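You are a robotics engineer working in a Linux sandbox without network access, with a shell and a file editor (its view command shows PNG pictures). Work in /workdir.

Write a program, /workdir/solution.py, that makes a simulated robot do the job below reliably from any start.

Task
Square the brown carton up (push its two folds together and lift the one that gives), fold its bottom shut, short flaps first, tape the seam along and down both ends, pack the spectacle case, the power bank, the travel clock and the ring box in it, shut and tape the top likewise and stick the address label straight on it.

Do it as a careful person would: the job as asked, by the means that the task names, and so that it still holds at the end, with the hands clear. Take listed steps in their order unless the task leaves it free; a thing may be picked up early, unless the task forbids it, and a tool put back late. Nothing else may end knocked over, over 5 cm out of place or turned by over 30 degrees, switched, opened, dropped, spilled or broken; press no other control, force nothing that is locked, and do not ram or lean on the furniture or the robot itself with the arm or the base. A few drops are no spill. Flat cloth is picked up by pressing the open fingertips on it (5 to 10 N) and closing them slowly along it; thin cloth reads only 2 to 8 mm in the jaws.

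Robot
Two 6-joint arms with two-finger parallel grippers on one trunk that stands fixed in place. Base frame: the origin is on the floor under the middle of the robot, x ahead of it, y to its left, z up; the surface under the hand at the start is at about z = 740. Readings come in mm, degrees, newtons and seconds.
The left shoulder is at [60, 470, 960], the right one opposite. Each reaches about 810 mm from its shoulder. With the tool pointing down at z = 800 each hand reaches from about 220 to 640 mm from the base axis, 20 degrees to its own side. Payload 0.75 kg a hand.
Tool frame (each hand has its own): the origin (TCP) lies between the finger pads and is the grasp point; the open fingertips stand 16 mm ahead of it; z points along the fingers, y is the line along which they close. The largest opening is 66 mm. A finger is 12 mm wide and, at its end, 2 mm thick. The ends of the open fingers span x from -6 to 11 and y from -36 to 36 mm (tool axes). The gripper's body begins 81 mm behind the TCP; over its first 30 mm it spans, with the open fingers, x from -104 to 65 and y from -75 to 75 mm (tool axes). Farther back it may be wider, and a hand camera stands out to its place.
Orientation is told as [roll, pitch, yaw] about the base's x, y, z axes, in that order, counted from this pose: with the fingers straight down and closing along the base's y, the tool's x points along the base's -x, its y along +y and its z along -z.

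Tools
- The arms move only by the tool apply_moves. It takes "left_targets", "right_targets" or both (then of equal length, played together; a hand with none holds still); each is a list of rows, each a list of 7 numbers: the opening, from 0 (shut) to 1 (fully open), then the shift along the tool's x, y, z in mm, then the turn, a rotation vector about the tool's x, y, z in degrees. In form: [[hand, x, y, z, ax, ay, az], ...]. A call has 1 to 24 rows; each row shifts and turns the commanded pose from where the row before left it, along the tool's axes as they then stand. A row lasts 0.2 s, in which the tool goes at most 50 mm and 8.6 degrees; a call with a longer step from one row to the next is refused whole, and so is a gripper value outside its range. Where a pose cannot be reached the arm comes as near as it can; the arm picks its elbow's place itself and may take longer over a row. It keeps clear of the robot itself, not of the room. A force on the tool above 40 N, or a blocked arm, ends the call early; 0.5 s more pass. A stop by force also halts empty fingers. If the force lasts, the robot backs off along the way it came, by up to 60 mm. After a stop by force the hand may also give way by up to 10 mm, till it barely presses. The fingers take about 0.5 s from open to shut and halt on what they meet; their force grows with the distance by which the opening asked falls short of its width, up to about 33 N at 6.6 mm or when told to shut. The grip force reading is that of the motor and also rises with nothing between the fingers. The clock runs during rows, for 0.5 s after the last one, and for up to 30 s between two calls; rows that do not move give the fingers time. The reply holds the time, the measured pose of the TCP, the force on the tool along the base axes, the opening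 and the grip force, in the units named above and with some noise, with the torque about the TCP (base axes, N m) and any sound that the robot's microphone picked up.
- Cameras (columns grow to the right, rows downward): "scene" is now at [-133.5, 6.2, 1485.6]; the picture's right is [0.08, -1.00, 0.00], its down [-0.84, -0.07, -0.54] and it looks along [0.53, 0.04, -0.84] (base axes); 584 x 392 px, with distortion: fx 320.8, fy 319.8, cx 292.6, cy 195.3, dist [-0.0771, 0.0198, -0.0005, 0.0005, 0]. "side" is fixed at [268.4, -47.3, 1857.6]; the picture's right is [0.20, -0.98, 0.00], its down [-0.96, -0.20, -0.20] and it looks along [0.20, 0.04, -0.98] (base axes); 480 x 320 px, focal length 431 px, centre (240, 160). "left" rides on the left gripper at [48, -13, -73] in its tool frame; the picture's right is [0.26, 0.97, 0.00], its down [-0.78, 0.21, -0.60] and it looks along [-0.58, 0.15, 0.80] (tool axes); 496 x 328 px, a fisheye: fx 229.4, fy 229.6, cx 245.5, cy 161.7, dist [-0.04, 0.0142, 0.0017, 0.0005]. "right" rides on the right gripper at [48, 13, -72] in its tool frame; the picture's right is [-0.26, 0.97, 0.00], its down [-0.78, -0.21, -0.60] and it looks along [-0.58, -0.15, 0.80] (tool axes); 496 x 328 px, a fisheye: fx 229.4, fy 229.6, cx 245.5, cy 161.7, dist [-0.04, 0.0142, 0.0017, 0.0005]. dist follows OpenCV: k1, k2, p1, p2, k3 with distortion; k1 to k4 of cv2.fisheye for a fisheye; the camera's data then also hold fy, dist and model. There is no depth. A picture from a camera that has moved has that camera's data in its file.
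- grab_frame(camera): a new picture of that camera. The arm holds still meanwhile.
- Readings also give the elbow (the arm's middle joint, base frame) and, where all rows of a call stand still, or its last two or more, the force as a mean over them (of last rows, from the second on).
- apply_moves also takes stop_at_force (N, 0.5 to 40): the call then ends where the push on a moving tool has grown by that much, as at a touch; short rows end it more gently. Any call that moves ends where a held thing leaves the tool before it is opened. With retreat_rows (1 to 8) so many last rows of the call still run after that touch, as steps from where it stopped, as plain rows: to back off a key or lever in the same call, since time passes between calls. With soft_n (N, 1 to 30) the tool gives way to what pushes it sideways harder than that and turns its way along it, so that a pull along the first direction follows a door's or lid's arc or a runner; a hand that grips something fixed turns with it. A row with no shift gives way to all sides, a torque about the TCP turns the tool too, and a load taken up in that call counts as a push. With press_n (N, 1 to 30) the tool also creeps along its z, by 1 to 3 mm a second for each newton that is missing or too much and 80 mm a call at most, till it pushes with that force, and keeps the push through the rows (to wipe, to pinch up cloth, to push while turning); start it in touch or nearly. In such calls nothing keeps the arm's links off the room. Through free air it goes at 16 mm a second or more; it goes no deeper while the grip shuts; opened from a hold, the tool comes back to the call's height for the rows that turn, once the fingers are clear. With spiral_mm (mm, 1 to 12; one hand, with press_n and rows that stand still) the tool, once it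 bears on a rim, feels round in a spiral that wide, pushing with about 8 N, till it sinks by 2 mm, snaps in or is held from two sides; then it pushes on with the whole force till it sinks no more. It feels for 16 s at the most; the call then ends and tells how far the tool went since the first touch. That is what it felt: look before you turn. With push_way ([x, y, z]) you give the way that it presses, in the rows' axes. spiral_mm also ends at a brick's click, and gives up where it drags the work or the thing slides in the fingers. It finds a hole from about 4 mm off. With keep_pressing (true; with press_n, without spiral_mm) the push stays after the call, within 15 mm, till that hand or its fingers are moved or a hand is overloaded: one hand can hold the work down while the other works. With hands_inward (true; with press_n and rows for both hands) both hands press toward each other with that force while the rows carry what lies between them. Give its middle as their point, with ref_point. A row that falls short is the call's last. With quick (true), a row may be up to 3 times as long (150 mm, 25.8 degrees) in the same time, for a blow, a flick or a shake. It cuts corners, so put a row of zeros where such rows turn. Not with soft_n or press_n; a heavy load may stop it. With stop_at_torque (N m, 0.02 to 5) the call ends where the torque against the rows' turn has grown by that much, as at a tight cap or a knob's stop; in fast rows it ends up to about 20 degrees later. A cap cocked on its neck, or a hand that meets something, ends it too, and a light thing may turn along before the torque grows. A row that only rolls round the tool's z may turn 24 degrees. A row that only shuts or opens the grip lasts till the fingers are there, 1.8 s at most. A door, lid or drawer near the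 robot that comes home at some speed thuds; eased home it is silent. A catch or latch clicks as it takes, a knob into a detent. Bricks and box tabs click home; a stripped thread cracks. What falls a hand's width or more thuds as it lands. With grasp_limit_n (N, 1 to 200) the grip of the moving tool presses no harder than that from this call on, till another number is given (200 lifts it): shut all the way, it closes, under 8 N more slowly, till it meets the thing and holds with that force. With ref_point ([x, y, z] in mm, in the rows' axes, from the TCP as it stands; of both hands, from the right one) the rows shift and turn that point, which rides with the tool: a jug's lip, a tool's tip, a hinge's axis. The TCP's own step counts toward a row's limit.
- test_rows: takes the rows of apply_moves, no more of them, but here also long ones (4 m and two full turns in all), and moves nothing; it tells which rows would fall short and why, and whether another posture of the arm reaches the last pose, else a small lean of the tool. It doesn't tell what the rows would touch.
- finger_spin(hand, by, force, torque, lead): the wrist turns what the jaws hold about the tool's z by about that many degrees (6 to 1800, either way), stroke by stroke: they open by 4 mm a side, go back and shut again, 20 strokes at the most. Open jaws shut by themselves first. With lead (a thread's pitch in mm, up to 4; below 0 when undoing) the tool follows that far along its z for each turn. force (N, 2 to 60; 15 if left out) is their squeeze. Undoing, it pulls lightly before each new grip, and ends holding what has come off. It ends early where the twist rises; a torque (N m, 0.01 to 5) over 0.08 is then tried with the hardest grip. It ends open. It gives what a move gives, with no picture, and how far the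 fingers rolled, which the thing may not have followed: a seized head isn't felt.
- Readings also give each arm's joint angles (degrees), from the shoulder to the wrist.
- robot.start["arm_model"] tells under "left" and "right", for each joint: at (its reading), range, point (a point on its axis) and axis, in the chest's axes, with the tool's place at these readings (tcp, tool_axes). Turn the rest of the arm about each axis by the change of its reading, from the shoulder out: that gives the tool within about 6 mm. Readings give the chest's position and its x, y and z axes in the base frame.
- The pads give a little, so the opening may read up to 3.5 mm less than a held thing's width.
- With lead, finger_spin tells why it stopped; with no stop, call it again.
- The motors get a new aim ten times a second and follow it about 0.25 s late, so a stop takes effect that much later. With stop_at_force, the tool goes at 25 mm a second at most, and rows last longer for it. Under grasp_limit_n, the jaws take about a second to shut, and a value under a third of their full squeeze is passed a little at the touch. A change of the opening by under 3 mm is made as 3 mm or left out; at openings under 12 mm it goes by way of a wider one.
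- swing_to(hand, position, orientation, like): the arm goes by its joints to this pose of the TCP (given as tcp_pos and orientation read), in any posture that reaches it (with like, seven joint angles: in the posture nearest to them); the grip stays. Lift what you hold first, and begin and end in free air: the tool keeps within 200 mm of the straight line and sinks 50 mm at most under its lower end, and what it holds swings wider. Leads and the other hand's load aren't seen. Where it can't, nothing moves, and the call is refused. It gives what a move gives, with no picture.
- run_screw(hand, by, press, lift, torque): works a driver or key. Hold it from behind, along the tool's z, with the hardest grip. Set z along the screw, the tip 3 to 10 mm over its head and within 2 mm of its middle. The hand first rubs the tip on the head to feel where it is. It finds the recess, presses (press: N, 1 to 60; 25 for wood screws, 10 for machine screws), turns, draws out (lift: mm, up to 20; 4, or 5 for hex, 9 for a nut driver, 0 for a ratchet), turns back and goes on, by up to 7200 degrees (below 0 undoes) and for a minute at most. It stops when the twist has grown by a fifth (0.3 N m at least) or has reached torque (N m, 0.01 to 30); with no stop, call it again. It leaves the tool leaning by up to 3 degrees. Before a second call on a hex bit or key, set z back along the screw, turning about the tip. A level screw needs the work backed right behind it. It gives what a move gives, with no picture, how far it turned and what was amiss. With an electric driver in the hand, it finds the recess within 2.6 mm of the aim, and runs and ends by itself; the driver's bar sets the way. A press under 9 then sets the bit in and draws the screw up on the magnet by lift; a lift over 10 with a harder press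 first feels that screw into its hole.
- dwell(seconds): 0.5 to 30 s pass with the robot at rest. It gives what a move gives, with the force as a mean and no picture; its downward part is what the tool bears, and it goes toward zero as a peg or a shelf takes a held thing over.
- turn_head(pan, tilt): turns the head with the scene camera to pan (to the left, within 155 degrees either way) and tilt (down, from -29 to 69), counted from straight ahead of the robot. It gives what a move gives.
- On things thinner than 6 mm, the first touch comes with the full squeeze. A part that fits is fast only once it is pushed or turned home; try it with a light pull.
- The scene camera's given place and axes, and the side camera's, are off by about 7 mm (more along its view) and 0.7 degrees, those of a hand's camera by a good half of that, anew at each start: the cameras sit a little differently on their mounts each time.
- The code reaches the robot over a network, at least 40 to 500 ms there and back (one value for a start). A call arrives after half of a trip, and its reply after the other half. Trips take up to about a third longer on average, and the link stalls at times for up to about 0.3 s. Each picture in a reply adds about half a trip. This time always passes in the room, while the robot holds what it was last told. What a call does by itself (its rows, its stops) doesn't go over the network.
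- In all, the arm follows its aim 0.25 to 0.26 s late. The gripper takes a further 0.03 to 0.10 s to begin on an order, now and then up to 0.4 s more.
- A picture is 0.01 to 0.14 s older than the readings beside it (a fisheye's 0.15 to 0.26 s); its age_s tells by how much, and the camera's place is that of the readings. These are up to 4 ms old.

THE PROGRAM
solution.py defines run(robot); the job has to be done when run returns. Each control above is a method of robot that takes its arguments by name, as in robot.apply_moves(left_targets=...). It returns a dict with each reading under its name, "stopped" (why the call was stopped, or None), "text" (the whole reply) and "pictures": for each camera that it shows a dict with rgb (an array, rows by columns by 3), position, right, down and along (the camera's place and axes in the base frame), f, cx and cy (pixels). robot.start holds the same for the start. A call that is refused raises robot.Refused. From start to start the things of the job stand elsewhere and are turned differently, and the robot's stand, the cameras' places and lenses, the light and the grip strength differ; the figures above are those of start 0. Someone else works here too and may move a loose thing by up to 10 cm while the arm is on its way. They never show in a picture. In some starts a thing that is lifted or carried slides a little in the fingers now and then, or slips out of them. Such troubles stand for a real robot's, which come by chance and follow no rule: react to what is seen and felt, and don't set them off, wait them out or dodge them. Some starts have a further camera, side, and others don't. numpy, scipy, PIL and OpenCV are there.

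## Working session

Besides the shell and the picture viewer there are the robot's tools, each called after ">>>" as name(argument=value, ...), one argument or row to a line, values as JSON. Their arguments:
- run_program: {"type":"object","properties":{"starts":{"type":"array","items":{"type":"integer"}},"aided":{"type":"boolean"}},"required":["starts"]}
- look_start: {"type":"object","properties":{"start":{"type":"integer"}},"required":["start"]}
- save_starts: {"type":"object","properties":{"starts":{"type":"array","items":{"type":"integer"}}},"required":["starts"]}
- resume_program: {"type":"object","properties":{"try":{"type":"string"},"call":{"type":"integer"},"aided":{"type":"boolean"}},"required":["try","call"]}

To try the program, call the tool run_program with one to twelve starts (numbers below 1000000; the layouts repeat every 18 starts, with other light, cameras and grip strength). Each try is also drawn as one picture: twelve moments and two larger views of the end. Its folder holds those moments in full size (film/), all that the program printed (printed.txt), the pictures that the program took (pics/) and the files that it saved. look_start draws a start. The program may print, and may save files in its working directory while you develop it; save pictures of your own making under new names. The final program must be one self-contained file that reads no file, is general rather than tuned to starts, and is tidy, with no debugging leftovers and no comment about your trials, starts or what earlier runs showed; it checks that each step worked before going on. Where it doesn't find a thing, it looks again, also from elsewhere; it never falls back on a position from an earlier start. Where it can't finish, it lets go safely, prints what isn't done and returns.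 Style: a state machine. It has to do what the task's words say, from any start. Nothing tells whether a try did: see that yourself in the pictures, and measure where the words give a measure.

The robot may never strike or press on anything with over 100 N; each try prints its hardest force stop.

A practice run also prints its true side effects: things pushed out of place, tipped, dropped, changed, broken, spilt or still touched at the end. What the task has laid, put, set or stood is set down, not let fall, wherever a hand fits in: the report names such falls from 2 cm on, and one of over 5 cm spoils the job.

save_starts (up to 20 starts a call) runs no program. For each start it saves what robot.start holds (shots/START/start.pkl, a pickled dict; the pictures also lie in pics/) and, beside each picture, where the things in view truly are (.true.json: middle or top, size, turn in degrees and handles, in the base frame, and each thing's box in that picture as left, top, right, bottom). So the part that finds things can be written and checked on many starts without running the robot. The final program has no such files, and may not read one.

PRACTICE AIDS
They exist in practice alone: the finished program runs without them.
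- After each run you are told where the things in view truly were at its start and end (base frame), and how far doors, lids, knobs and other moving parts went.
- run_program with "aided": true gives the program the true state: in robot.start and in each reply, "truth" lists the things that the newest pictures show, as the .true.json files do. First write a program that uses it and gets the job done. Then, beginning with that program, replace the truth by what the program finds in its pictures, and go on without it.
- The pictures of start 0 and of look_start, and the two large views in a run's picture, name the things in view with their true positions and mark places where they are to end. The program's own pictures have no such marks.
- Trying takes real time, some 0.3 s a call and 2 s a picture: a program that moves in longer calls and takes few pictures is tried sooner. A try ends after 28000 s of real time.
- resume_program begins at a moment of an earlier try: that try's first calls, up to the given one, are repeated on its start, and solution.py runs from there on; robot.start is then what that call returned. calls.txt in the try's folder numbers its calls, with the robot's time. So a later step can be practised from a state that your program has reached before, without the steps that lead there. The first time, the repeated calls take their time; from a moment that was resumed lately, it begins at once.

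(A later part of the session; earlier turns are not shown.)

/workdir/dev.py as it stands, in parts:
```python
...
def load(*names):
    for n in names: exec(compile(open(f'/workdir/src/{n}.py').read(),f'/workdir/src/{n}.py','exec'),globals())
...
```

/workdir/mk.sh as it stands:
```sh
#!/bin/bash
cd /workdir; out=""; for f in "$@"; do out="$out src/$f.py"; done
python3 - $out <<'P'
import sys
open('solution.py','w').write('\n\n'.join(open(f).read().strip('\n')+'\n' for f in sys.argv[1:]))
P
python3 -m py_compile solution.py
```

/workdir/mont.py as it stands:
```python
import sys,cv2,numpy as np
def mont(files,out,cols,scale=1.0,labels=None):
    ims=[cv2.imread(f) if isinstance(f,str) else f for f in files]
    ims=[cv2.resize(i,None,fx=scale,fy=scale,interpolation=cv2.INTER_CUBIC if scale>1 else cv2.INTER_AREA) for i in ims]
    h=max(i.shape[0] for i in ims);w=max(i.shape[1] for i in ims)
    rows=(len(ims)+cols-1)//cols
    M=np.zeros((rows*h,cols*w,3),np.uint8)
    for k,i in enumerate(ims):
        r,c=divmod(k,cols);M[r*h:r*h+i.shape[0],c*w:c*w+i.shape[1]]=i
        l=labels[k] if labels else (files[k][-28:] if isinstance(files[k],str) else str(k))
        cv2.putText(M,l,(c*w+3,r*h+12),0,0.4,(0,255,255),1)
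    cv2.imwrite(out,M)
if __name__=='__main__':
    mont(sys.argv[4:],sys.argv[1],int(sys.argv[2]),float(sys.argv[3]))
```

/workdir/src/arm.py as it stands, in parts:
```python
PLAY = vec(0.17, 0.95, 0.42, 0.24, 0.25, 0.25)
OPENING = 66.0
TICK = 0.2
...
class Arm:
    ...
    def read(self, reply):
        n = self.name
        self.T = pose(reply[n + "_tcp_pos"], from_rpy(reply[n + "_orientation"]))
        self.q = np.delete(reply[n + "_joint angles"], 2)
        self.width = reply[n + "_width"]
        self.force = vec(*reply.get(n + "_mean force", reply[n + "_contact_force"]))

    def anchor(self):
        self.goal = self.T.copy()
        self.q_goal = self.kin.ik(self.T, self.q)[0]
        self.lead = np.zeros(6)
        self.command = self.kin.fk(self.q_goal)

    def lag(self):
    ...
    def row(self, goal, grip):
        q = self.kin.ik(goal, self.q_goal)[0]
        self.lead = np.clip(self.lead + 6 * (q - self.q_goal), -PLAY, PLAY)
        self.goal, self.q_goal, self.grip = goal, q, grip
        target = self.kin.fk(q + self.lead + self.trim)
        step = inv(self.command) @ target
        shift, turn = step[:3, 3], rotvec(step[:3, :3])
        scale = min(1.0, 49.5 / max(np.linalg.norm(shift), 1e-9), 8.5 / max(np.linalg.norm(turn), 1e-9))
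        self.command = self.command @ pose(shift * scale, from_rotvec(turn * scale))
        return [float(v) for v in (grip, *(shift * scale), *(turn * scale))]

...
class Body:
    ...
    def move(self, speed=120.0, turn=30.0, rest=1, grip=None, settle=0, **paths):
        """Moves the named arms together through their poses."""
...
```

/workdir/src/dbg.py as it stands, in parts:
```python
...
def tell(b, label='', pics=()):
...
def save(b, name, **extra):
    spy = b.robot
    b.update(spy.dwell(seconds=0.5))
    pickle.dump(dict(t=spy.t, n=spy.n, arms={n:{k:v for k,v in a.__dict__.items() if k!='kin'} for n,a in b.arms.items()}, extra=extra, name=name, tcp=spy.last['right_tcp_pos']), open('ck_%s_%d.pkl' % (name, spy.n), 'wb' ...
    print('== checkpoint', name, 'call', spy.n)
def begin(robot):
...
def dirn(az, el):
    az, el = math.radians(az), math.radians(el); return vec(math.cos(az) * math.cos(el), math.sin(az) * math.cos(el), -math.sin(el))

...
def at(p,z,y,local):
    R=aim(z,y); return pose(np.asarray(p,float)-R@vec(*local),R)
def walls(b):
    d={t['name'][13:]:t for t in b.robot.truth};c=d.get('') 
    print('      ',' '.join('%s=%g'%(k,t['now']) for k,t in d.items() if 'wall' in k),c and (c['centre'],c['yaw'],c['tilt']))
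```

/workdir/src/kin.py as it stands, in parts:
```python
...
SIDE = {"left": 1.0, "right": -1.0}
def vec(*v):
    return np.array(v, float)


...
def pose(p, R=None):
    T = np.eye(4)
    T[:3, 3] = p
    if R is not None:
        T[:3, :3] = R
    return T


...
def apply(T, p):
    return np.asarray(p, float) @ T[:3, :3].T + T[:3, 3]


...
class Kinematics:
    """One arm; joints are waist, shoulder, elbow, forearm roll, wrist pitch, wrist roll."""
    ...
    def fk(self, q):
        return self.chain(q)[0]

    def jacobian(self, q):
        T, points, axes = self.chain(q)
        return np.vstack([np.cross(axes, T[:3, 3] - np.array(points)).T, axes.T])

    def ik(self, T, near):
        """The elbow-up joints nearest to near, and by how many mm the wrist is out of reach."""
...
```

```bash
cd /workdir; python3 mont.py v/m.png 3 1.0 runs/011_start10/pics/{006_scene,013_left,015_left,018_left,019_scene,028_left}.png; cat shots/10/pics/*scene.true.json 2>/dev/null | head -150 || ls shots/10 shots/10/pics
```

```text
{"time_s": 0.0, "things": [{"name": "brown carton", "centre": [445.0, 45.0, 742.0], "size": [240.0, 101.0, 4.0], "yaw": -90.0, "tilt": 0, "foot_top_z": [740.0, 743.0]}, {"name": "spectacle case", "centre": [487.0, 369.0, 757.0], "size": [145.0, 54.0, 34.0], "yaw": -67.0, "tilt": 0, "foot_top_z": [740.0, 774.0], "box": [205, 230, 247, 250]}, {"name": "brown carton inside", "top": [400.0, 45.0, 828.0], "size": [228.0, 158.0], "yaw": -90.0}, {"name": "power bank", "centre": [599.0, 281.0, 751.0], "size": [92.0, 44.0, 22.0], "yaw": -61.0, "tilt": 0, "foot_top_z": [740.0, 762.0], "box": [246, 215, 272, 230]}, {"name": "travel clock", "centre": [296.0, 381.0, 753.0], "size": [55.0, 55.0, 26.0], "yaw": -83.0, "tilt": 0, "foot_top_z": [740.0, 766.0], "box": [188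, 277, 211, 298]}, {"name": "ring box", "centre": [384.0, 406.0, 757.0], "size": [50.0, 50.0, 34.0], "yaw": -53.0, "tilt": 0, "foot_top_z": [740.0, 774.0], "box": [195, 252, 214, 273]}, {"name": "address label", "centre": [605.0, -410.0, 815.0], "size": [76.0, 114.0, 0.0], "yaw": -90.0, "tilt": 0, "foot_top_z": [814.0, 816.0], "box": [445, 222, 473, 241]}, {"name": "brown carton front bottom flap", "centre": [351.0, 45.0, 742.0], "handles": [[316.0, 84.0, 742.0]], "moves": "turns", "axis": [0.0, 1.0, 0.0], "pivot": [394.0, 45.0, 742.0], "now": 0.0, "shut_open": [90.0, 0.0], "box": [272, 283, 352, 314]}, {"name": "brown carton back bottom flap", "centre": [351.0, -125.0, 752.0], "handles": [[316.0, -164.0, 752.0]], "moves": "turns", "axis": [0.0, -1.0, 0.0], "pivot": [394.0, -125.0, 752.0], "now": 0.0, "shut_open": [90.0, 0.0], "box": [330, 281, 414, 323]}, {"name": "brown carton left bottom flap", "centre": [355.0, 80.0, 749.0], "handles": [[320.0, 53.0, 750.0]], "moves": "turns", "axis": [0.0, -1.0, 0.03], "pivot": [398.0, 80.0, 749.0], "now": 0.0, "shut_open": [90.0, 0.0], "box": [272, 273, 330, 306]}, {"name": "brown carton left wall", "centre": [445.0, 80.0, 749.0], "moves": "turns", "axis": [-1.0, 0.0, 0.0], "pivot": [445.0, -5.0, 750.0], "now": 2.0, "shut_open": [90.0, 0.0], "box": [278, 250, 334, 281]}, {"name": "brown carton back wall", "centre": [445.0, -125.0, 752.0], "moves": "turns", "axis": [-1.0, 0.0, 0.0], "pivot": [445.0, -245.0, 750.0], "now": 178.0, "shut_open": [90.0, 0.0], "box": [331, 256, 413, 296]}, {"name": "brown carton front top flap", "centre": [539.0, 45.0, 742.0], "handles": [[574.0, 45.0, 742.0]], "moves": "turns", "axis": [0.0, -1.0, 0.0], "pivot": [496.0, 45.0, 742.0], "now": 0.0, "shut_open": [90.0, 0.0]}, {"name": "brown carton left top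 flap", "centre": [535.0, 80.0, 749.0], "handles": [[570.0, 80.0, 749.0]], "moves": "turns", "axis": [0.0, 1.0, -0.03], "pivot": [492.0, 80.0, 749.0], "now": 0.0, "shut_open": [90.0, 0.0], "box": [285, 232, 335, 254]}, {"name": "brown carton back top flap", "centre": [539.0, -125.0, 752.0], "handles": [[574.0, -125.0, 752.0]], "moves": "turns", "axis": [0.0, 1.0, 0.0], "pivot": [496.0, -125.0, 752.0], "now": 0.0, "shut_open": [90.0, 0.0], "box": [335, 238, 407, 267]}, {"name": "red tape gun", "centre": [411.0, -396.0, 769.0], "size": [307.0, 125.0, 58.0], "yaw": 45.0, "tilt": 0, "foot_top_z": [740.0, 798.0], "handles": [[357.0, -474.0, 769.0]], "box": [426, 252, 524, 338]}]}
```

View /workdir/v/m.png

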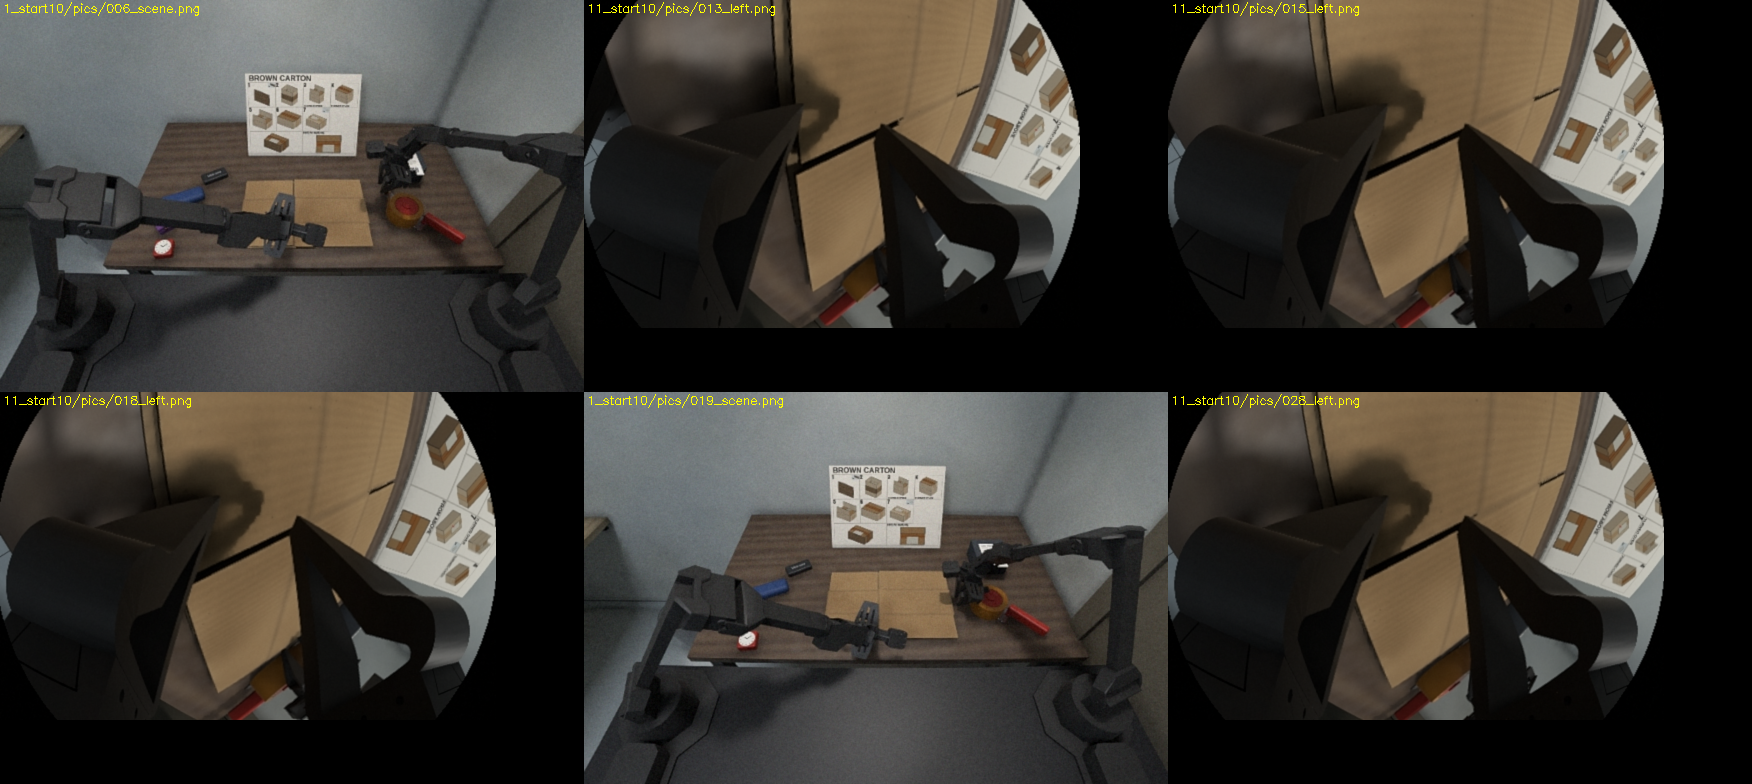

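View /workdir/start0/pics/000_scene.png

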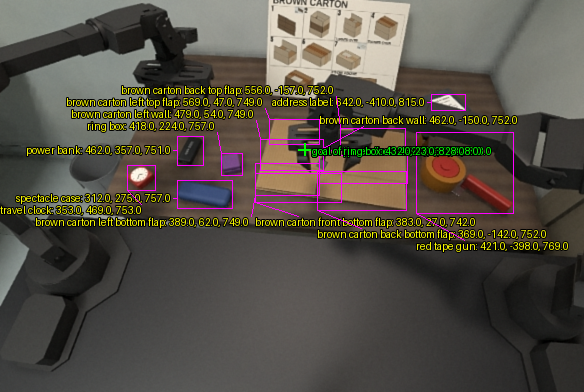

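```bash
cd /workdir; cat > src/e4.py <<'E'
def run(robot):
    b,ck,ex=begin(robot);L,R=b.left,b.right
    log=[]
    def rec():
        for a in (L,R):
            log.append((a.name,a.kin.ik(a.command,a.q)[0],a.kin.ik(a.T,a.q)[0],a.force.copy(),vec(*b.robot.last[a.name+'_ft_torque'])))
        pickle.dump(log,open('stiff.pkl','wb'))
    lp=lambda y,z,x=445,el=63:at((x,y,z),dirn(-90,el),X,(-6,0,16))
    rp=lambda y,z,x=445,el=86:at((x,y,z),dirn(90,el),-X,(-6,0,16))
    b.robot.turn_head(pan=0,tilt=50)
    b.move(left=lp(185,850),right=rp(-268,850),grip=0.0,settle=2);tell(b,'',['scene']);print(L.q,R.q)
    b.move(left=lp(185,765),right=rp(-268,760),speed=80);rec()
    b.move(left=lp(185,738),right=rp(-268,734),speed=30);tell(b,'down');rec()
    zl=apply(L.T,(-6,0,16))[2];zr=apply(R.T,(-6,0,16))[2];print(zl,zr)
    yl,yr,xl,xr=185,-268,445,445
    b.move(left=lp(185,zl-1),right=rp(-268,zr+2),speed=30);tell(b,'up');rec()
    yl,yr=163,-243
    b.move(left=lp(yl,zl-1),right=rp(yr,zr+2),speed=30);tell(b,'touch',['left','right','scene']);rec()
    save(b,'touch',zl=zl,zr=zr)
    up=2
    for i in range(14):
        if i<8:
            yl-=3.5;yr+=3.5
        if i>=5: up+=3
        pl,pr=apply(L.T,(-6,0,16)),apply(R.T,(-6,0,16))
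        xl+=0.7*(445-pl[0]);xr+=0.7*(445-pr[0])
        ok=b.move(left=lp(yl,zl-1,xl),right=rp(yr,zr+up,xr),speed=30,rest=3);tell(b,i);walls(b);rec()
        if not ok: break
    tell(b,'end',['left','right','scene'])
E
./mk.sh kin cam arm dbg e4
```

```text
(no output)
```

>>> run_program(
  starts=[10],
  aided=true,
)

```text
start 10: the program crashed; ended at 16 s after 13 calls; force stops 0; side effects: parcel back is still touched; parcel left is still touched; picture: runs/012_start10/film.png
truly, at the start (base frame, mm): brown carton middle [445.0, 45.0, 742.0], turned -90.0 degrees; spectacle case middle [487.0, 369.0, 757.0], turned -67.0 degrees; brown carton inside top [400.0, 45.0, 828.0], turned -90.0 degrees; power bank middle [599.0, 281.0, 751.0], turned -61.0 degrees; travel clock middle [296.0, 381.0, 753.0], turned -83.0 degrees; ring box middle [384.0, 406.0, 757.0], turned -53.0 degrees; address label middle [605.0, -410.0, 815.0], turned -90.0 degrees; brown carton front bottom flap middle [351.0, 45.0, 742.0], turned to 0.0 degrees (shut 90.0, open 0.0); brown carton back bottom flap middle [351.0, -125.0, 752.0], turned to 0.0 degrees (shut 90.0, open 0.0); brown carton left bottom flap middle [355.0, 80.0, 749.0], turned to 0.0 degrees (shut 90.0, open 0.0); brown carton left wall middle [445.0, 80.0, 749.0], turned to 2.0 degrees (shut 90.0, open 0.0); brown carton back wall middle [445.0, -125.0, 752.0], turned to 178.0 degrees (shut 90.0, open 0.0); brown carton front top flap middle [539.0, 45.0, 742.0], turned to 0.0 degrees (shut 90.0, open 0.0); brown carton left top flap middle [535.0, 80.0, 749.0], turned to 0.0 degrees (shut 90.0, open 0.0); brown carton back top flap middle [539.0, -125.0, 752.0], turned to 0.0 degrees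 (shut 90.0, open 0.0); red tape gun middle [411.0, -396.0, 769.0], turned 45.0 degrees
truly, at the end (base frame, mm): brown carton middle [445.0, 49.0, 742.0], turned -90.0 degrees; spectacle case middle [487.0, 369.0, 757.0], turned -67.0 degrees; brown carton inside top [400.0, 49.0, 828.0], turned -90.0 degrees; power bank middle [599.0, 281.0, 751.0], turned -61.0 degrees; travel clock middle [296.0, 381.0, 753.0], turned -83.0 degrees; ring box middle [384.0, 406.0, 757.0], turned -53.0 degrees; address label middle [605.0, -410.0, 815.0], turned -90.0 degrees; brown carton right wall middle [445.0, -156.0, 745.0], turned to 2.0 degrees (shut 90.0, open 0.0); brown carton left wall middle [445.0, 84.0, 749.0], turned to 2.0 degrees (shut 90.0, open 0.0); brown carton left top flap middle [535.0, 84.0, 749.0], turned to 0.0 degrees (shut 90.0, open 0.0); brown carton back wall middle [445.0, -121.0, 752.0], turned to 178.0 degrees (shut 90.0, open 0.0); brown carton right bottom flap middle [355.0, -156.0, 745.0], turned to -0.0 degrees (shut 90.0, open 0.0); brown carton right top flap middle [535.0, -156.0, 745.0], turned to -0.0 degrees (shut 90.0, open 0.0); red tape gun middle [411.0, -396.0, 769.0], turned 45.0 degrees; brown carton left bottom flap middle [355.0, 84.0, 749.0], turned to 0.0 degrees (shut 90.0, open 0.0); brown carton back bottom flap middle [351.0, -121.0, 752.0], turned to 0.0 degrees (shut 90.0, open 0.0)
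truly, parts that move: brown carton front bottom flap turns from 90 (shut) to 0 (open) degrees: 0 at the start, 0 to 0 on the way, 0 at the end; brown carton back bottom flap turns from 90 (shut) to 0 (open) degrees: 0 at the start, 0 to 0 on the way, 0 at the end; brown carton left bottom flap turns from 90 (shut) to 0 (open) degrees: 0 at the start, 0 to 0 on the way, 0 at the end; brown carton left wall turns from 90 (shut) to 0 (open) degrees: 2 at the start, 2 to 2 on the way, 2 at the end; brown carton back wall turns from 90 (shut) to 0 (open) degrees: 178 at the start, 178 to 178 on the way, 178 at the end; brown carton front top flap turns from 90 (shut) to 0 (open) degrees: 0 at the start, 0 to 0 on the way, 0 at the end; brown carton left top flap turns from 90 (shut) to 0 (open) degrees: 0 at the start, 0 to 0 on the way, 0 at the end; brown carton back top flap turns from 90 (shut) to 0 (open) degrees: 0 at the start, 0 to 0 on the way, 0 at the end
#6 t8  | l [444. 198. 860.] lag[1. 0. 1.] F[ 8. -3. -4.] w0 | r [ 445. -276.  865.] lag[0. 1. 0.] F[-2. -2. -7.] w0
       lw=2 ltf=0 lbf=0 kw=178 kbf=0 ktf=0 ftf=0 fbf=0 in ([400.0, 45.0, 828.0], -90.0) fw ([445.0, 45.0, 742.0], -90.0, 0)
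[ 25.4  24.4 100.   33.   48.6 -85.3] [ 25.   21.9  98.6   4.4  58.3 -67.3]
#8 t13 down | l [448. 197. 755.] lag[-3.  1. -6.] F[-11.   7.  13.] w0 | r [ 444. -271.  756.] lag[ 2. -4. -7.] F[-4. -3. 19.] w0
743.6898862635638 740.7076888107691
#9 t14 up | l [446. 197. 756.] lag[-1.  0. -2.] F[ 8. -4. -7.] w0 | r [ 442. -272.  757.] lag[ 3. -3.  2.] F[ 7.  3. -7.] w0
#13 t16 touch | l [449. 178. 756.] lag[-4. -2. -2.] F[-10.   8.   6.] w0 | r [ 445. -248.  758.] lag[ 0. -2.  0.] F[-12.  -8.   2.] w0
       rw=2 lw=2 ltf=0 kw=178 rbf=-0 rtf=-0 lbf=0 kbf=0 in ([400.0, 49.0, 828.0], -90.0) fw ([445.0, 49.0, 742.0], -90.0, 0)
Traceback (most recent call last):
  File "solution.py", line 381, in run
    b.move(left=lp(yl,zl-1),right=rp(yr,zr+2),speed=30);tell(b,'touch',['left','right','scene']);rec()
                                                                                                 ~~~^^
  File "solution.py", line 369, in rec
    log.append((a.name,a.kin.ik(a.command,a.q)[0],a.kin.ik(a.T,a.q)[0],a.force.copy(),vec(*b.robot.last[a.name+'_ft_torque'])))
                                                                                           ~~~~~~~~~~~~^^^^^^^^^^^^^^^^^^^^^
KeyError: 'left_ft_torque'
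```

```bash
cd /workdir; python3 - <<'E'
s=open('src/arm.py').read()
s=s.replace("""reply[n + "_contact_force"]))\n""","""reply[n + "_contact_force"]))\n        self.torque = vec(*reply[n + "_ft_torque"])\n""")
open('src/arm.py','w').write(s)
s=open('src/e4.py').read()
s=s.replace("vec(*b.robot.last[a.name+'_ft_torque'])","a.torque.copy()")
open('src/e4.py','w').write(s)
E
./mk.sh kin cam arm dbg e4
```

```text
(no output)
```

>>> run_program(
  starts=[10],
  aided=true,
)

```text
start 10: the program ran to its end; ended at 39 s after 31 calls; force stops 0; side effects: parcel back is still touched; parcel left is still touched; picture: runs/013_start10/film.png
truly, at the start (base frame, mm): brown carton middle [445.0, 45.0, 742.0], turned -90.0 degrees; spectacle case middle [487.0, 369.0, 757.0], turned -67.0 degrees; brown carton inside top [400.0, 45.0, 828.0], turned -90.0 degrees; power bank middle [599.0, 281.0, 751.0], turned -61.0 degrees; travel clock middle [296.0, 381.0, 753.0], turned -83.0 degrees; ring box middle [384.0, 406.0, 757.0], turned -53.0 degrees; address label middle [605.0, -410.0, 815.0], turned -90.0 degrees; brown carton front bottom flap middle [351.0, 45.0, 742.0], turned to 0.0 degrees (shut 90.0, open 0.0); brown carton back bottom flap middle [351.0, -125.0, 752.0], turned to 0.0 degrees (shut 90.0, open 0.0); brown carton left bottom flap middle [355.0, 80.0, 749.0], turned to 0.0 degrees (shut 90.0, open 0.0); brown carton left wall middle [445.0, 80.0, 749.0], turned to 2.0 degrees (shut 90.0, open 0.0); brown carton back wall middle [445.0, -125.0, 752.0], turned to 178.0 degrees (shut 90.0, open 0.0); brown carton front top flap middle [539.0, 45.0, 742.0], turned to 0.0 degrees (shut 90.0, open 0.0); brown carton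 left top flap middle [535.0, 80.0, 749.0], turned to 0.0 degrees (shut 90.0, open 0.0); brown carton back top flap middle [539.0, -125.0, 752.0], turned to 0.0 degrees (shut 90.0, open 0.0); red tape gun middle [411.0, -396.0, 769.0], turned 45.0 degrees
truly, at the end (base frame, mm): brown carton middle [445.0, 46.0, 742.0], turned -90.0 degrees; spectacle case middle [487.0, 369.0, 757.0], turned -67.0 degrees; brown carton inside top [400.0, 46.0, 828.0], turned -90.0 degrees; power bank middle [599.0, 281.0, 751.0], turned -61.0 degrees; travel clock middle [296.0, 381.0, 753.0], turned -83.0 degrees; ring box middle [384.0, 406.0, 757.0], turned -53.0 degrees; address label middle [605.0, -410.0, 815.0], turned -90.0 degrees; brown carton right wall middle [445.0, -158.0, 754.0], turned to 8.5 degrees (shut 90.0, open 0.0); brown carton left wall middle [445.0, 82.0, 758.0], turned to 8.5 degrees (shut 90.0, open 0.0); brown carton back wall middle [445.0, -122.0, 771.0], turned to 171.6 degrees (shut 90.0, open 0.0); brown carton left top flap middle [535.0, 82.0, 758.0], turned to 0.0 degrees (shut 90.0, open 0.0); brown carton right bottom flap middle [355.0, -158.0, 754.0], turned to -0.0 degrees (shut 90.0, open 0.0); brown carton right top flap middle [535.0, -158.0, 754.0], turned to -0.0 degrees (shut 90.0, open 0.0); red tape gun middle [411.0, -396.0, 769.0], turned 45.0 degrees; brown carton left bottom flap middle [355.0, 82.0, 758.0], turned to 0.0 degrees (shut 90.0, open 0.0); brown carton back bottom flap middle [351.0, -122.0, 771.0], turned to 0.0 degrees (shut 90.0, open 0.0)
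truly, parts that move: brown carton front bottom flap turns from 90 (shut) to 0 (open) degrees: 0 at the start, 0 to 0 on the way, 0 at the end; brown carton back bottom flap turns from 90 (shut) to 0 (open) degrees: 0 at the start, 0 to 0 on the way, 0 at the end; brown carton left bottom flap turns from 90 (shut) to 0 (open) degrees: 0 at the start, 0 to 0 on the way, 0 at the end; brown carton left wall turns from 90 (shut) to 0 (open) degrees: 2 at the start, 2 to 8.5 on the way, 8.5 at the end; brown carton back wall turns from 90 (shut) to 0 (open) degrees: 178 at the start, 171.6 to 178 on the way, 171.6 at the end; brown carton front top flap turns from 90 (shut) to 0 (open) degrees: 0 at the start, 0 to 0 on the way, 0 at the end; brown carton left top flap turns from 90 (shut) to 0 (open) degrees: 0 at the start, 0 to 0 on the way, 0 at the end; brown carton back top flap turns from 90 (shut) to 0 (open) degrees: 0 at the start, 0 to 0 on the way, 0 at the end
.] w0
       right wall=2 left wall=2 back wall=178 ([411.0, -396.0, 769.0], 45.0, 0)
#19 t25 4 | l [447. 174. 756.] lag[-13. -16.  -2.] F[ 5. 14.  6.] w0 | r [ 448. -248.  757.] lag[-6. 16.  1.] F[-13. -21.   7.] w0
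       right wall=2 left wall=2 back wall=178 ([411.0, -396.0, 769.0], 45.0, 0)
#20 t26 5 | l [447. 174. 756.] lag[-15. -20.  -2.] F[-3. 21.  8.] w0 | r [ 447. -249.  758.] lag[-6. 19.  4.] F[ -1. -17.  -5.] w0
       right wall=2 left wall=2 back wall=178 ([411.0, -396.0, 769.0], 45.0, 0)
#21 t28 6 | l [448. 174. 756.] lag[-17. -23.  -2.] F[-4. 24.  9.] w0 | r [ 445. -249.  758.] lag[-6. 23.  6.] F[ -2. -21.  -6.] w0
       right wall=2 left wall=2 back wall=178 ([411.0, -396.0, 769.0], 45.0, 0)
#22 t29 7 | l [449. 173. 756.] lag[-21. -26.  -2.] F[ 2. 24.  9.] w0 | r [ 445. -249.  759.] lag[-6. 27.  8.] F[  0. -21.  -6.] w0
       right wall=2 left wall=2 back wall=178 ([411.0, -396.0, 769.0], 45.0, 0)
#23 t31 8 | l [445. 173. 757.] lag[-20. -26.  -2.] F[12. 19.  5.] w0 | r [ 445. -249.  760.] lag[-6. 27. 10.] F[  3. -20.  -8.] w0
       right wall=2.9 left wall=2.9 back wall=177.1 ([411.0, -396.0, 769.0], 45.0, 0)
#24 t32 9 | l [444. 173. 757.] lag[-20. -26.  -2.] F[11. 20.  4.] w0 | r [ 446. -249.  763.] lag[-6. 27. 10.] F[  3. -20.  -8.] w0
       right wall=3.9 left wall=3.9 back wall=176.1 ([411.0, -396.0, 769.0], 45.0, 0)
#25 t34 10 | l [444. 173. 757.] lag[-20. -26.  -2.] F[ 8. 21.  3.] w0 | r [ 446. -249.  766.] lag[-7. 27. 10.] F[  5. -20.  -8.] w0
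       right wall=4.9 left wall=4.9 back wall=175.1 ([411.0, -396.0, 769.0], 45.0, 0)
#26 t35 11 | l [443. 173. 757.] lag[-19. -25.  -3.] F[-2. 24.  3.] w0 | r [ 446. -249.  770.] lag[-7. 27. 10.] F[ 11. -15.  -7.] w0
       right wall=6.1 left wall=6.1 back wall=173.9 ([411.0, -396.0, 769.0], 45.0, 0)
#27 t36 12 | l [443. 173. 757.] lag[-18. -25.  -3.] F[-7. 26.  5.] w0 | r [ 446. -249.  773.] lag[-7. 26.  9.] F[ 13. -14.  -7.] w0
       right wall=7.2 left wall=7.3 back wall=172.8 ([411.0, -396.0, 769.0], 45.0, 0)
#28 t38 13 | l [443. 173. 757.] lag[-17. -25.  -3.] F[-8. 26.  7.] w0 | r [ 445. -248.  776.] lag[-7. 26.  9.] F[ 12. -14.  -6.] w0
       right wall=8.4 left wall=8.4 back wall=171.6 ([411.0, -396.0, 769.0], 45.0, 0)
#31 t38 end | l [443. 173. 757.] lag[-17. -25.  -3.] F[-8. 26.  7.] w0 | r [ 445. -248.  776.] lag[-7. 26.  9.] F[ 12. -14.  -6.] w0
       rw=8.4 lw=8.5 kw=171.6 ltf=0 rbf=-0 rtf=-0 lbf=0 kbf=0 in ([400.0, 46.0, 828.0], -90.0) fw ([445.0, 46.0, 742.0], -90.0, 0)
```

```bash
cd /workdir; cat > an5.py <<'E'
from dev import *
log=pickle.load(open('runs/013_start10/stiff.pkl','rb'))
for name in SIDE:
    k=Kinematics(name);A=[];B=[]
    for n,qc,q,F,M in log:
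        if n!=name: continue
        J=k.jacobian(q);tau=J.T@np.r_[F/1000,M]
        A.append(qc-q);B.append(tau)
    A=np.array(A);B=np.array(B)
    print(name);print(np.c_[A,B][[0,1,2,4,6,8,10,12,14,17]])
    for j in range(6):
        c=np.polyfit(np.radians(A[:,j]),B[:,j],1);print(j,c,np.std(B[:,j]-np.polyval(c,np.radians(A[:,j]))))
E
python3 an5.py
```

```text
left
[[ -0.17   0.56   0.39   0.67   0.05  -0.43   0.01  -2.18  -2.     0.35  -0.19  -0.06]
 [ -0.05   0.98  -0.11   1.41  -0.77  -1.58   0.34  -2.9    2.71  -0.41   2.45   0.  ]
 [ -0.06  -1.36   0.13   0.1    0.16   0.05  -0.73   1.03  -2.72   0.33  -1.79   0.02]
 [  0.91  -0.3    0.71   1.08  -0.26  -0.22  -2.47  -3.2   -3.85   0.16  -1.44  -0.1 ]
 [  1.68  -0.08  -0.12   1.26  -0.04  -0.53  -3.89  -0.95   1.12  -0.81   0.13   0.05]
 [  2.37  -0.11   0.09   1.8    0.22  -0.6   -7.05  -2.36  -0.54  -1.1   -1.42   0.05]
 [  3.25   0.44  -0.82   1.69   0.14   0.07  -8.24  -0.93   4.02  -2.     0.54   0.1 ]
 [  3.7   -0.84  -0.04   2.16   0.24   0.14 -10.49  -2.29  -1.39  -1.8   -2.43  -0.13]
 [  3.62  -0.78  -0.13   2.32   0.31  -0.05 -10.42  -0.87   0.55  -1.95  -1.98   0.01]
 [  3.12   0.46  -1.05   2.09   0.4   -0.    -7.56   0.35   5.86  -2.46   0.93  -0.06]]
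0 [-154.46    0.01] 0.639867008777386
1 [-23.94  -1.32] 1.4403491168288225
2 [-354.69   -0.14] 1.0567863704114813
3 [-75.09   0.82] 0.4429212598019478
4 [-89.1   -0.32] 1.3297742486600854
5 [-1.27 -0.01] 0.06510189446345382
right
[[-0.14  0.52  0.47 -1.03 -0.42  0.34 -0.06 -1.76 -1.51 -0.04 -0.17 -0.03]
 [-0.1   1.63  0.04 -1.05 -1.21  0.35 -0.39 -6.73 -1.41 -0.17  1.5   0.  ]
 [-0.14 -1.35  0.21 -1.39  0.03  0.88 -0.37  1.18 -1.49 -0.   -1.54  0.04]
 [ 0.5   0.55 -0.47 -1.17  0.02  0.94 -1.21  0.95  4.77 -0.44  2.46  0.06]
 [ 1.22  0.73 -0.75 -0.55 -0.34  0.91 -3.24  1.05  6.01 -1.11  3.2   0.03]
 [ 2.11  0.67 -0.6  -0.07 -0.64  1.06 -5.47  0.9   6.94 -1.75  3.82  0.07]
 [ 2.8  -1.81 -0.77  0.44 -0.82  0.93 -7.53  4.83  5.84 -2.49  1.86  0.06]
 [ 3.06 -2.19 -1.05  0.78 -0.46  1.12 -8.65  4.82  4.33 -2.8   0.91  0.11]
 [ 3.03 -2.25 -0.8   1.   -0.37  0.92 -8.85  4.14  3.31 -2.91  0.45  0.07]
 [ 2.99 -1.99 -0.24  0.98 -0.29  1.02 -8.    1.82 -0.39 -2.74 -1.23  0.01]]
0 [-150.59   -0.27] 0.2961291108931392
1 [-86.75   0.67] 1.7717998022856254
2 [-330.01    0.44] 1.770724291679442
3 [-70.37  -1.72] 0.15967003859582307
4 [-52.86   0.8 ] 1.654489297085631
5 [ 5.15 -0.04] 0.03702540098871264
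```

```bash
cd /workdir; python3 - <<'E'
s=open('src/arm.py').read()
s=s.replace("OPENING = 66.0","STIFFNESS = vec(150, 400, 400, 70, 70, 20)\nOPENING = 66.0")
s=s.replace("""        self.lead = np.zeros(6)
        self.command""","""        self.lead = np.zeros(6)
        self.push, self.load = np.zeros(3), np.zeros(3)
        self.command""")
s=s.replace("""        self.lead = np.clip(self.lead + 6 * (q - self.q_goal), -PLAY, PLAY)
""","""        self.lead = np.clip(self.lead + 6 * (q - self.q_goal), -PLAY, PLAY)
        change = self.push - self.load
        self.load = self.load + change * min(1.0, 5.0 / max(np.linalg.norm(change), 1e-9))
        bend = np.degrees(self.kin.jacobian(q)[:3].T @ self.load / 1000 / STIFFNESS)
""")
s=s.replace("self.kin.fk(q + self.lead + self.trim)","self.kin.fk(q + self.lead + self.trim + bend)")
open('src/arm.py','w').write(s)
E
cat > src/e5.py <<'E'
def run(robot):
    b,ck,ex=begin(robot);L,R=b.left,b.right
    lp=lambda y,z,x=445,el=63:at((x,y,z),dirn(-90,el),X,(-6,0,16))
    rp=lambda y,z,x=445,el=86:at((x,y,z),dirn(90,el),-X,(-6,0,16))
    b.robot.turn_head(pan=0,tilt=50)
    b.move(left=lp(185,850),right=rp(-268,850),grip=0.0,settle=2);tell(b,'',['scene'])
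    b.move(left=lp(185,765),right=rp(-268,760),speed=80)
    b.move(left=lp(185,738),right=rp(-268,734),speed=30)
    zl=apply(L.T,(-6,0,16))[2];zr=apply(R.T,(-6,0,16))[2]
    b.move(left=lp(185,zl-1),right=rp(-268,zr+2),speed=30)
    b.move(left=lp(163,zl-1),right=rp(-243,zr+2),speed=30);tell(b,'touch')
    yl=apply(L.T,(-6,0,16))[1];yr=apply(R.T,(-6,0,16))[1];print(yl,yr,zl,zr)
    L.push=vec(0,-20,0);R.push=vec(0,20,0)
    b.move(left=lp(yl,zl-1),right=rp(yr,zr+2),rest=6);tell(b,'push');walls(b)
    def arc(a,el=86): 
        return rp(yr+170*(1-math.cos(math.radians(a))),zr+2+170*math.sin(math.radians(a)),el=el)
    for a,f in((4,20),(8,20),(12,12),(16,6),(22,0),(30,0),(45,0)):
        L.push=vec(0,-f,0);R.push=vec(0,f,0)
        b.move(left=lp(yl,zl-1),right=arc(a,86-max(0,a-12)*.6),speed=30,rest=2);tell(b,a);walls(b)
    tell(b,'45',['scene'])
    T=R.goal.copy()
    b.move(right=pose(T[:3,3]+vec(0,-60,-20),T[:3,:3]),speed=40,rest=4);tell(b,'release');walls(b)
    b.robot.dwell(seconds=5);walls(b)
    b.move(right=T,left=lp(yl+3,zl+3,el=45),speed=40);walls(b)
    for a in (90,105,120):
        b.move(right=[arc(q,max(45,86-max(0,q-12)*.6)) for q in range(60,a+1,5)],speed=60,rest=2);tell(b,a,['scene']);walls(b)
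        b.move(right=[arc(q,max(45,86-max(0,q-12)*.6)) for q in range(a,49,-5)],speed=60,rest=2);tell(b,'back');walls(b)
        b.robot.dwell(seconds=5);walls(b)
    tell(b,'end',['left','right','scene'])
E
./mk.sh kin cam arm dbg e5
```

```text
(no output)
```

>>> run_program(
  starts=[10],
  aided=true,
)

```text
start 10: the program ran to its end; ended at 81 s after 36 calls; force stops 0; side effects: none; picture: runs/014_start10/film.png
truly, at the start (base frame, mm): brown carton middle [445.0, 45.0, 742.0], turned -90.0 degrees; spectacle case middle [487.0, 369.0, 757.0], turned -67.0 degrees; brown carton inside top [400.0, 45.0, 828.0], turned -90.0 degrees; power bank middle [599.0, 281.0, 751.0], turned -61.0 degrees; travel clock middle [296.0, 381.0, 753.0], turned -83.0 degrees; ring box middle [384.0, 406.0, 757.0], turned -53.0 degrees; address label middle [605.0, -410.0, 815.0], turned -90.0 degrees; brown carton front bottom flap middle [351.0, 45.0, 742.0], turned to 0.0 degrees (shut 90.0, open 0.0); brown carton back bottom flap middle [351.0, -125.0, 752.0], turned to 0.0 degrees (shut 90.0, open 0.0); brown carton left bottom flap middle [355.0, 80.0, 749.0], turned to 0.0 degrees (shut 90.0, open 0.0); brown carton left wall middle [445.0, 80.0, 749.0], turned to 2.0 degrees (shut 90.0, open 0.0); brown carton back wall middle [445.0, -125.0, 752.0], turned to 178.0 degrees (shut 90.0, open 0.0); brown carton front top flap middle [539.0, 45.0, 742.0], turned to 0.0 degrees (shut 90.0, open 0.0); brown carton left top flap middle [535.0, 80.0, 749.0], turned to 0.0 degrees (shut 90.0, open 0.0); brown carton back top flap middle [539.0, -125.0, 752.0], turned to 0.0 degrees (shut 90.0, open 0.0); red tape gun middle [411.0, -396.0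, 769.0], turned 45.0 degrees
truly, at the end (base frame, mm): brown carton middle [447.0, 51.0, 742.0], turned -90.0 degrees; spectacle case middle [487.0, 369.0, 757.0], turned -67.0 degrees; brown carton inside top [403.0, 51.0, 828.0], turned -90.0 degrees; power bank middle [599.0, 281.0, 751.0], turned -61.0 degrees; travel clock middle [296.0, 381.0, 753.0], turned -83.0 degrees; ring box middle [384.0, 406.0, 757.0], turned -53.0 degrees; address label middle [605.0, -410.0, 815.0], turned -90.0 degrees; brown carton left wall middle [448.0, 86.0, 749.0], turned to 2.5 degrees (shut 90.0, open 0.0); brown carton left top flap middle [538.0, 85.0, 749.0], turned to 0.1 degrees (shut 90.0, open 0.0); brown carton left bottom flap middle [358.0, 86.0, 749.0], turned to 0.1 degrees (shut 90.0, open 0.0); brown carton right wall middle [446.0, -155.0, 745.0], turned to 2.5 degrees (shut 90.0, open 0.0); brown carton back wall middle [446.0, -119.0, 753.0], turned to 177.5 degrees (shut 90.0, open 0.0); brown carton front top flap middle [541.0, 50.0, 742.0], turned to 0.0 degrees (shut 90.0, open 0.0); brown carton front bottom flap middle [354.0, 51.0, 742.0], turned to -0.0 degrees (shut 90.0, open 0.0); brown carton right bottom flap middle [356.0, -154.0, 745.0], turned to -0.0 degrees (shut 90.0, open 0.0); brown carton right top flap middle [536.0, -155.0, 745.0], turned to -0.0 degrees (shut 90.0, open 0.0)
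truly, parts that move: brown carton front bottom flap turns from 90 (shut) to 0 (open) degrees: 0 at the start, 0 to 0 on the way, -0 at the end; brown carton back bottom flap turns from 90 (shut) to 0 (open) degrees: 0 at the start, 0 to 0.2 on the way, 0.2 at the end; brown carton left bottom flap turns from 90 (shut) to 0 (open) degrees: 0 at the start, 0 to 0.1 on the way, 0.1 at the end; brown carton left wall turns from 90 (shut) to 0 (open) degrees: 2 at the start, 2 to 21.3 on the way, 2.5 at the end; brown carton back wall turns from 90 (shut) to 0 (open) degrees: 178 at the start, 158.7 to 178 on the way, 177.5 at the end; brown carton front top flap turns from 90 (shut) to 0 (open) degrees: 0 at the start, 0 to 0 on the way, 0 at the end; brown carton left top flap turns from 90 (shut) to 0 (open) degrees: 0 at the start, 0 to 0.1 on the way, 0.1 at the end; brown carton back top flap turns from 90 (shut) to 0 (open) degrees: 0 at the start, 0 to 0.2 on the way, 0.2 at the end
0, 846.0], -89.0) fw ([449.0, 60.0, 761.0], -89.0, 9)
#19 t32 release | l [448. 180. 756.] lag[-3. -2. -1.] F[ 3. -0.  2.] w0 | r [ 443. -262.  852.] lag[ 2. -2.  3.] F[13.  4. -4.] w0
       left wall=2.7 back wall=177.3 ([411.0, -396.0, 769.0], 45.0, 0)
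       left wall=2.7 back wall=177.3 ([411.0, -396.0, 769.0], 45.0, 0)
       left wall=2.5 back wall=177.5 ([605.0, -410.0, 815.0], -90.0, 0)
#23 t43 90 | l [447. 184. 754.] lag[-2. -0. -0.] F[ 1. -1.  3.] w0 | r [445. -87. 920.] lag[0. 0. 0.] F[-11.  -8.   1.] w0
       lw=2.5 ltf=0.1 lbf=0.1 ftf=0 fbf=-0 kw=177.5 kbf=0.2 ktf=0.2 rbf=-0 in ([403.0, 51.0, 828.0], -90.0) fw ([447.0, 51.0, 742.0], -90.0, 0)
       left wall=2.5 back wall=177.5 ([605.0, -410.0, 815.0], -90.0, 0)
#24 t47 back | l [446. 185. 754.] lag[-1. -1.  0.] F[ 0. -1.  3.] w0 | r [ 444. -192.  882.] lag[ 1. -2.  3.] F[ 9.  4. -0.] w0
       left wall=2.5 back wall=177.5 ([605.0, -410.0, 815.0], -90.0, 0)
       left wall=2.5 back wall=177.5 ([605.0, -410.0, 815.0], -90.0, 0)
#27 t56 105 | l [445. 185. 753.] lag[-0. -1.  1.] F[-1.  0.  3.] w0 | r [444. -43. 913.] lag[ 1. -0.  1.] F[-11.  -9.   1.] w0
       lw=2.5 ltf=0.1 lbf=0.1 ftf=0 fbf=-0 kw=177.5 kbf=0.2 ktf=0.2 rbf=-0 in ([403.0, 51.0, 828.0], -90.0) fw ([447.0, 51.0, 742.0], -90.0, 0)
       left wall=2.5 back wall=177.5 ([605.0, -410.0, 815.0], -90.0, 0)
#28 t60 back | l [445. 186. 752.] lag[ 0. -2.  2.] F[-1.  0.  2.] w0 | r [ 444. -191.  884.] lag[ 1. -2.  0.] F[7. 4. 0.] w0
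       left wall=2.5 back wall=177.5 ([605.0, -410.0, 815.0], -90.0, 0)
       left wall=2.5 back wall=177.5 ([605.0, -410.0, 815.0], -90.0, 0)
#31 t70 120 | l [445. 185. 751.] lag[ 0. -1.  2.] F[-1.  0.  2.] w0 | r [444.  -1. 896.] lag[ 0. -1.  1.] F[-11. -11.   1.] w0
       lw=2.5 ltf=0.1 lbf=0.1 ftf=0 fbf=-0 kw=177.5 kbf=0.2 ktf=0.2 rbf=-0 in ([403.0, 51.0, 828.0], -90.0) fw ([447.0, 51.0, 742.0], -90.0, 0)
       left wall=2.5 back wall=177.5 ([605.0, -410.0, 815.0], -90.0, 0)
#32 t75 back | l [445. 185. 751.] lag[ 0. -1.  2.] F[-1.  1.  3.] w0 | r [ 445. -191.  884.] lag[ 0. -2. -0.] F[7. 4. 0.] w0
       left wall=2.5 back wall=177.5 ([605.0, -410.0, 815.0], -90.0, 0)
       left wall=2.5 back wall=177.5 ([605.0, -410.0, 815.0], -90.0, 0)
#36 t81 end | l [445. 185. 751.] lag[ 0. -1.  2.] F[-1.  1.  3.] w0 | r [ 445. -191.  884.] lag[ 0. -2. -0.] F[7. 4. 0.] w0
       lw=2.5 ltf=0.1 lbf=0.1 rw=2.5 kw=177.5 ftf=0 fbf=-0 rbf=-0 rtf=-0 in ([403.0, 51.0, 828.0], -90.0) fw ([447.0, 51.0, 742.0], -90.0, 0)
```

```bash
cd /workdir; head -28 runs/014_start10/printed.txt | cut -c1-200; python3 mont.py v/m.png 2 1.3 $(ls runs/014_start10/pics/*scene.png | sed -n 3p) runs/014_start10/film/$(ls runs/014_start10/film | sed -n 5p)
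```

```text
#5 t7  | l [446. 197. 861.] lag[-1.  1.  0.] F[13. -6. -3.] w0 | r [ 445. -274.  865.] lag[-0. -1.  1.] F[ 2.  0. -4.] w0
       lw=2 ltf=0 kw=178 lbf=0 kbf=0 ktf=0 ftf=0 fbf=0 in ([400.0, 45.0, 828.0], -90.0) fw ([445.0, 45.0, 742.0], -90.0, 0)
#9 t15 touch | l [449. 178. 756.] lag[-4. -2. -2.] F[-10.   8.   7.] w0 | r [ 444. -249.  756.] lag[ 1. -1.  2.] F[-11.  -7.   3.] w0
165.3702821886642 -241.5359913202292 743.8121206600846 740.6590555253736
#10 t17 push | l [447. 178. 756.] lag[-2.  0. -2.] F[ 3. 18.  4.] w0 | r [ 444. -245.  757.] lag[ 1. -4.  1.] F[-13. -30.   6.] w0
       left wall=2 back wall=178 ([411.0, -396.0, 769.0], 45.0, 0)
#11 t18 4 | l [447. 178. 756.] lag[-2.  0. -2.] F[ 6. 19.  4.] w0 | r [ 443. -245.  763.] lag[ 2. -3.  7.] F[  1. -21.  -8.] w0
       left wall=4 back wall=176 ([411.0, -396.0, 769.0], 45.0, 0)
#12 t20 8 | l [447. 178. 756.] lag[-2.  0. -2.] F[ 6. 18.  4.] w0 | r [ 444. -244.  777.] lag[ 1. -3.  5.] F[  0. -21.  -7.] w0
       left wall=8.7 back wall=171.3 ([411.0, -396.0, 769.0], 45.0, 0)
#13 t21 12 | l [447. 178. 756.] lag[-2. -0. -2.] F[7. 9. 3.] w0 | r [ 443. -242.  788.] lag[ 2. -3.  6.] F[ -1. -14.  -7.] w0
       left wall=12.5 back wall=167.5 ([411.0, -396.0, 769.0], 45.0, 0)
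#14 t23 16 | l [447. 179. 756.] lag[-2. -1. -2.] F[2. 6. 2.] w0 | r [ 442. -241.  800.] lag[ 3. -2.  5.] F[12.  1. -5.] w0
       left wall=13.4 back wall=166.6 ([411.0, -396.0, 769.0], 45.0, 0)
#15 t24 22 | l [448. 180. 756.] lag[-3. -2. -2.] F[ 5. -1.  3.] w0 | r [ 443. -240.  815.] lag[2. 2. 6.] F[ 9.  3. -6.] w0
       left wall=6.2 back wall=173.8 ([411.0, -396.0, 769.0], 45.0, 0)
#16 t26 30 | l [450. 182. 756.] lag[-5. -4. -1.] F[5. 2. 3.] w0 | r [ 446. -233.  837.] lag[-1.  5.  5.] F[11.  1. -5.] w0
       left wall=5.9 back wall=174.1 ([411.0, -396.0, 769.0], 45.0, 0)
#17 t29 45 | l [453. 188. 756.] lag[ -8. -10.  -2.] F[6. 6. 5.] w0 | r [ 450. -214.  872.] lag[-4. 10.  3.] F[-2. -8. -6.] w0
       left wall=21.1 back wall=158.9 ([411.0, -396.0, 769.0], 45.0, 0)
#18 t29 45 | l [453. 188. 756.] lag[ -8. -10.  -2.] F[6. 6. 5.] w0 | r [ 450. -214.  872.] lag[-4. 10.  3.] F[-2. -8. -6.] w0
       lw=21.3 ltf=0 kw=158.7 rbf=-0 lbf=0 ftf=0 kbf=0 ktf=0 fbf=0 in ([404.0, 73.0, 846.0], -89.0) fw ([449.0, 60.0, 761.0], -89.0, 9)
#19 t32 release | l [448. 180. 756.] lag[-3. -2. -1.] F[ 3. -0.  2.] w0 | r [ 443. -262.  852.] lag[ 2. -2.  3.] F[13.  4. -4.] w0
       left wall=2.7 back wall=177.3 ([411.0, -396.0, 769.0], 45.0, 0)
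       left wall=2.7 back wall=177.3 ([411.0, -396.0, 769.0], 45.0, 0)
       left wall=2.5 back wall=177.5 ([605.0, -410.0, 815.0], -90.0, 0)
#23 t43 90 | l [447. 184. 754.] lag[-2. -0. -0.] F[ 1. -1.  3.] w0 | r [445. -87. 920.] lag[0. 0. 0.] F[-11.  -8.   1.] w0
       lw=2.5 ltf=0.1 lbf=0.1 ftf=0 fbf=-0 kw=177.5 kbf=0.2 ktf=0.2 rbf=-0 in ([403.0, 51.0, 828.0], -90.0) fw ([447.0, 51.0, 742.0], -90.0, 0)
```

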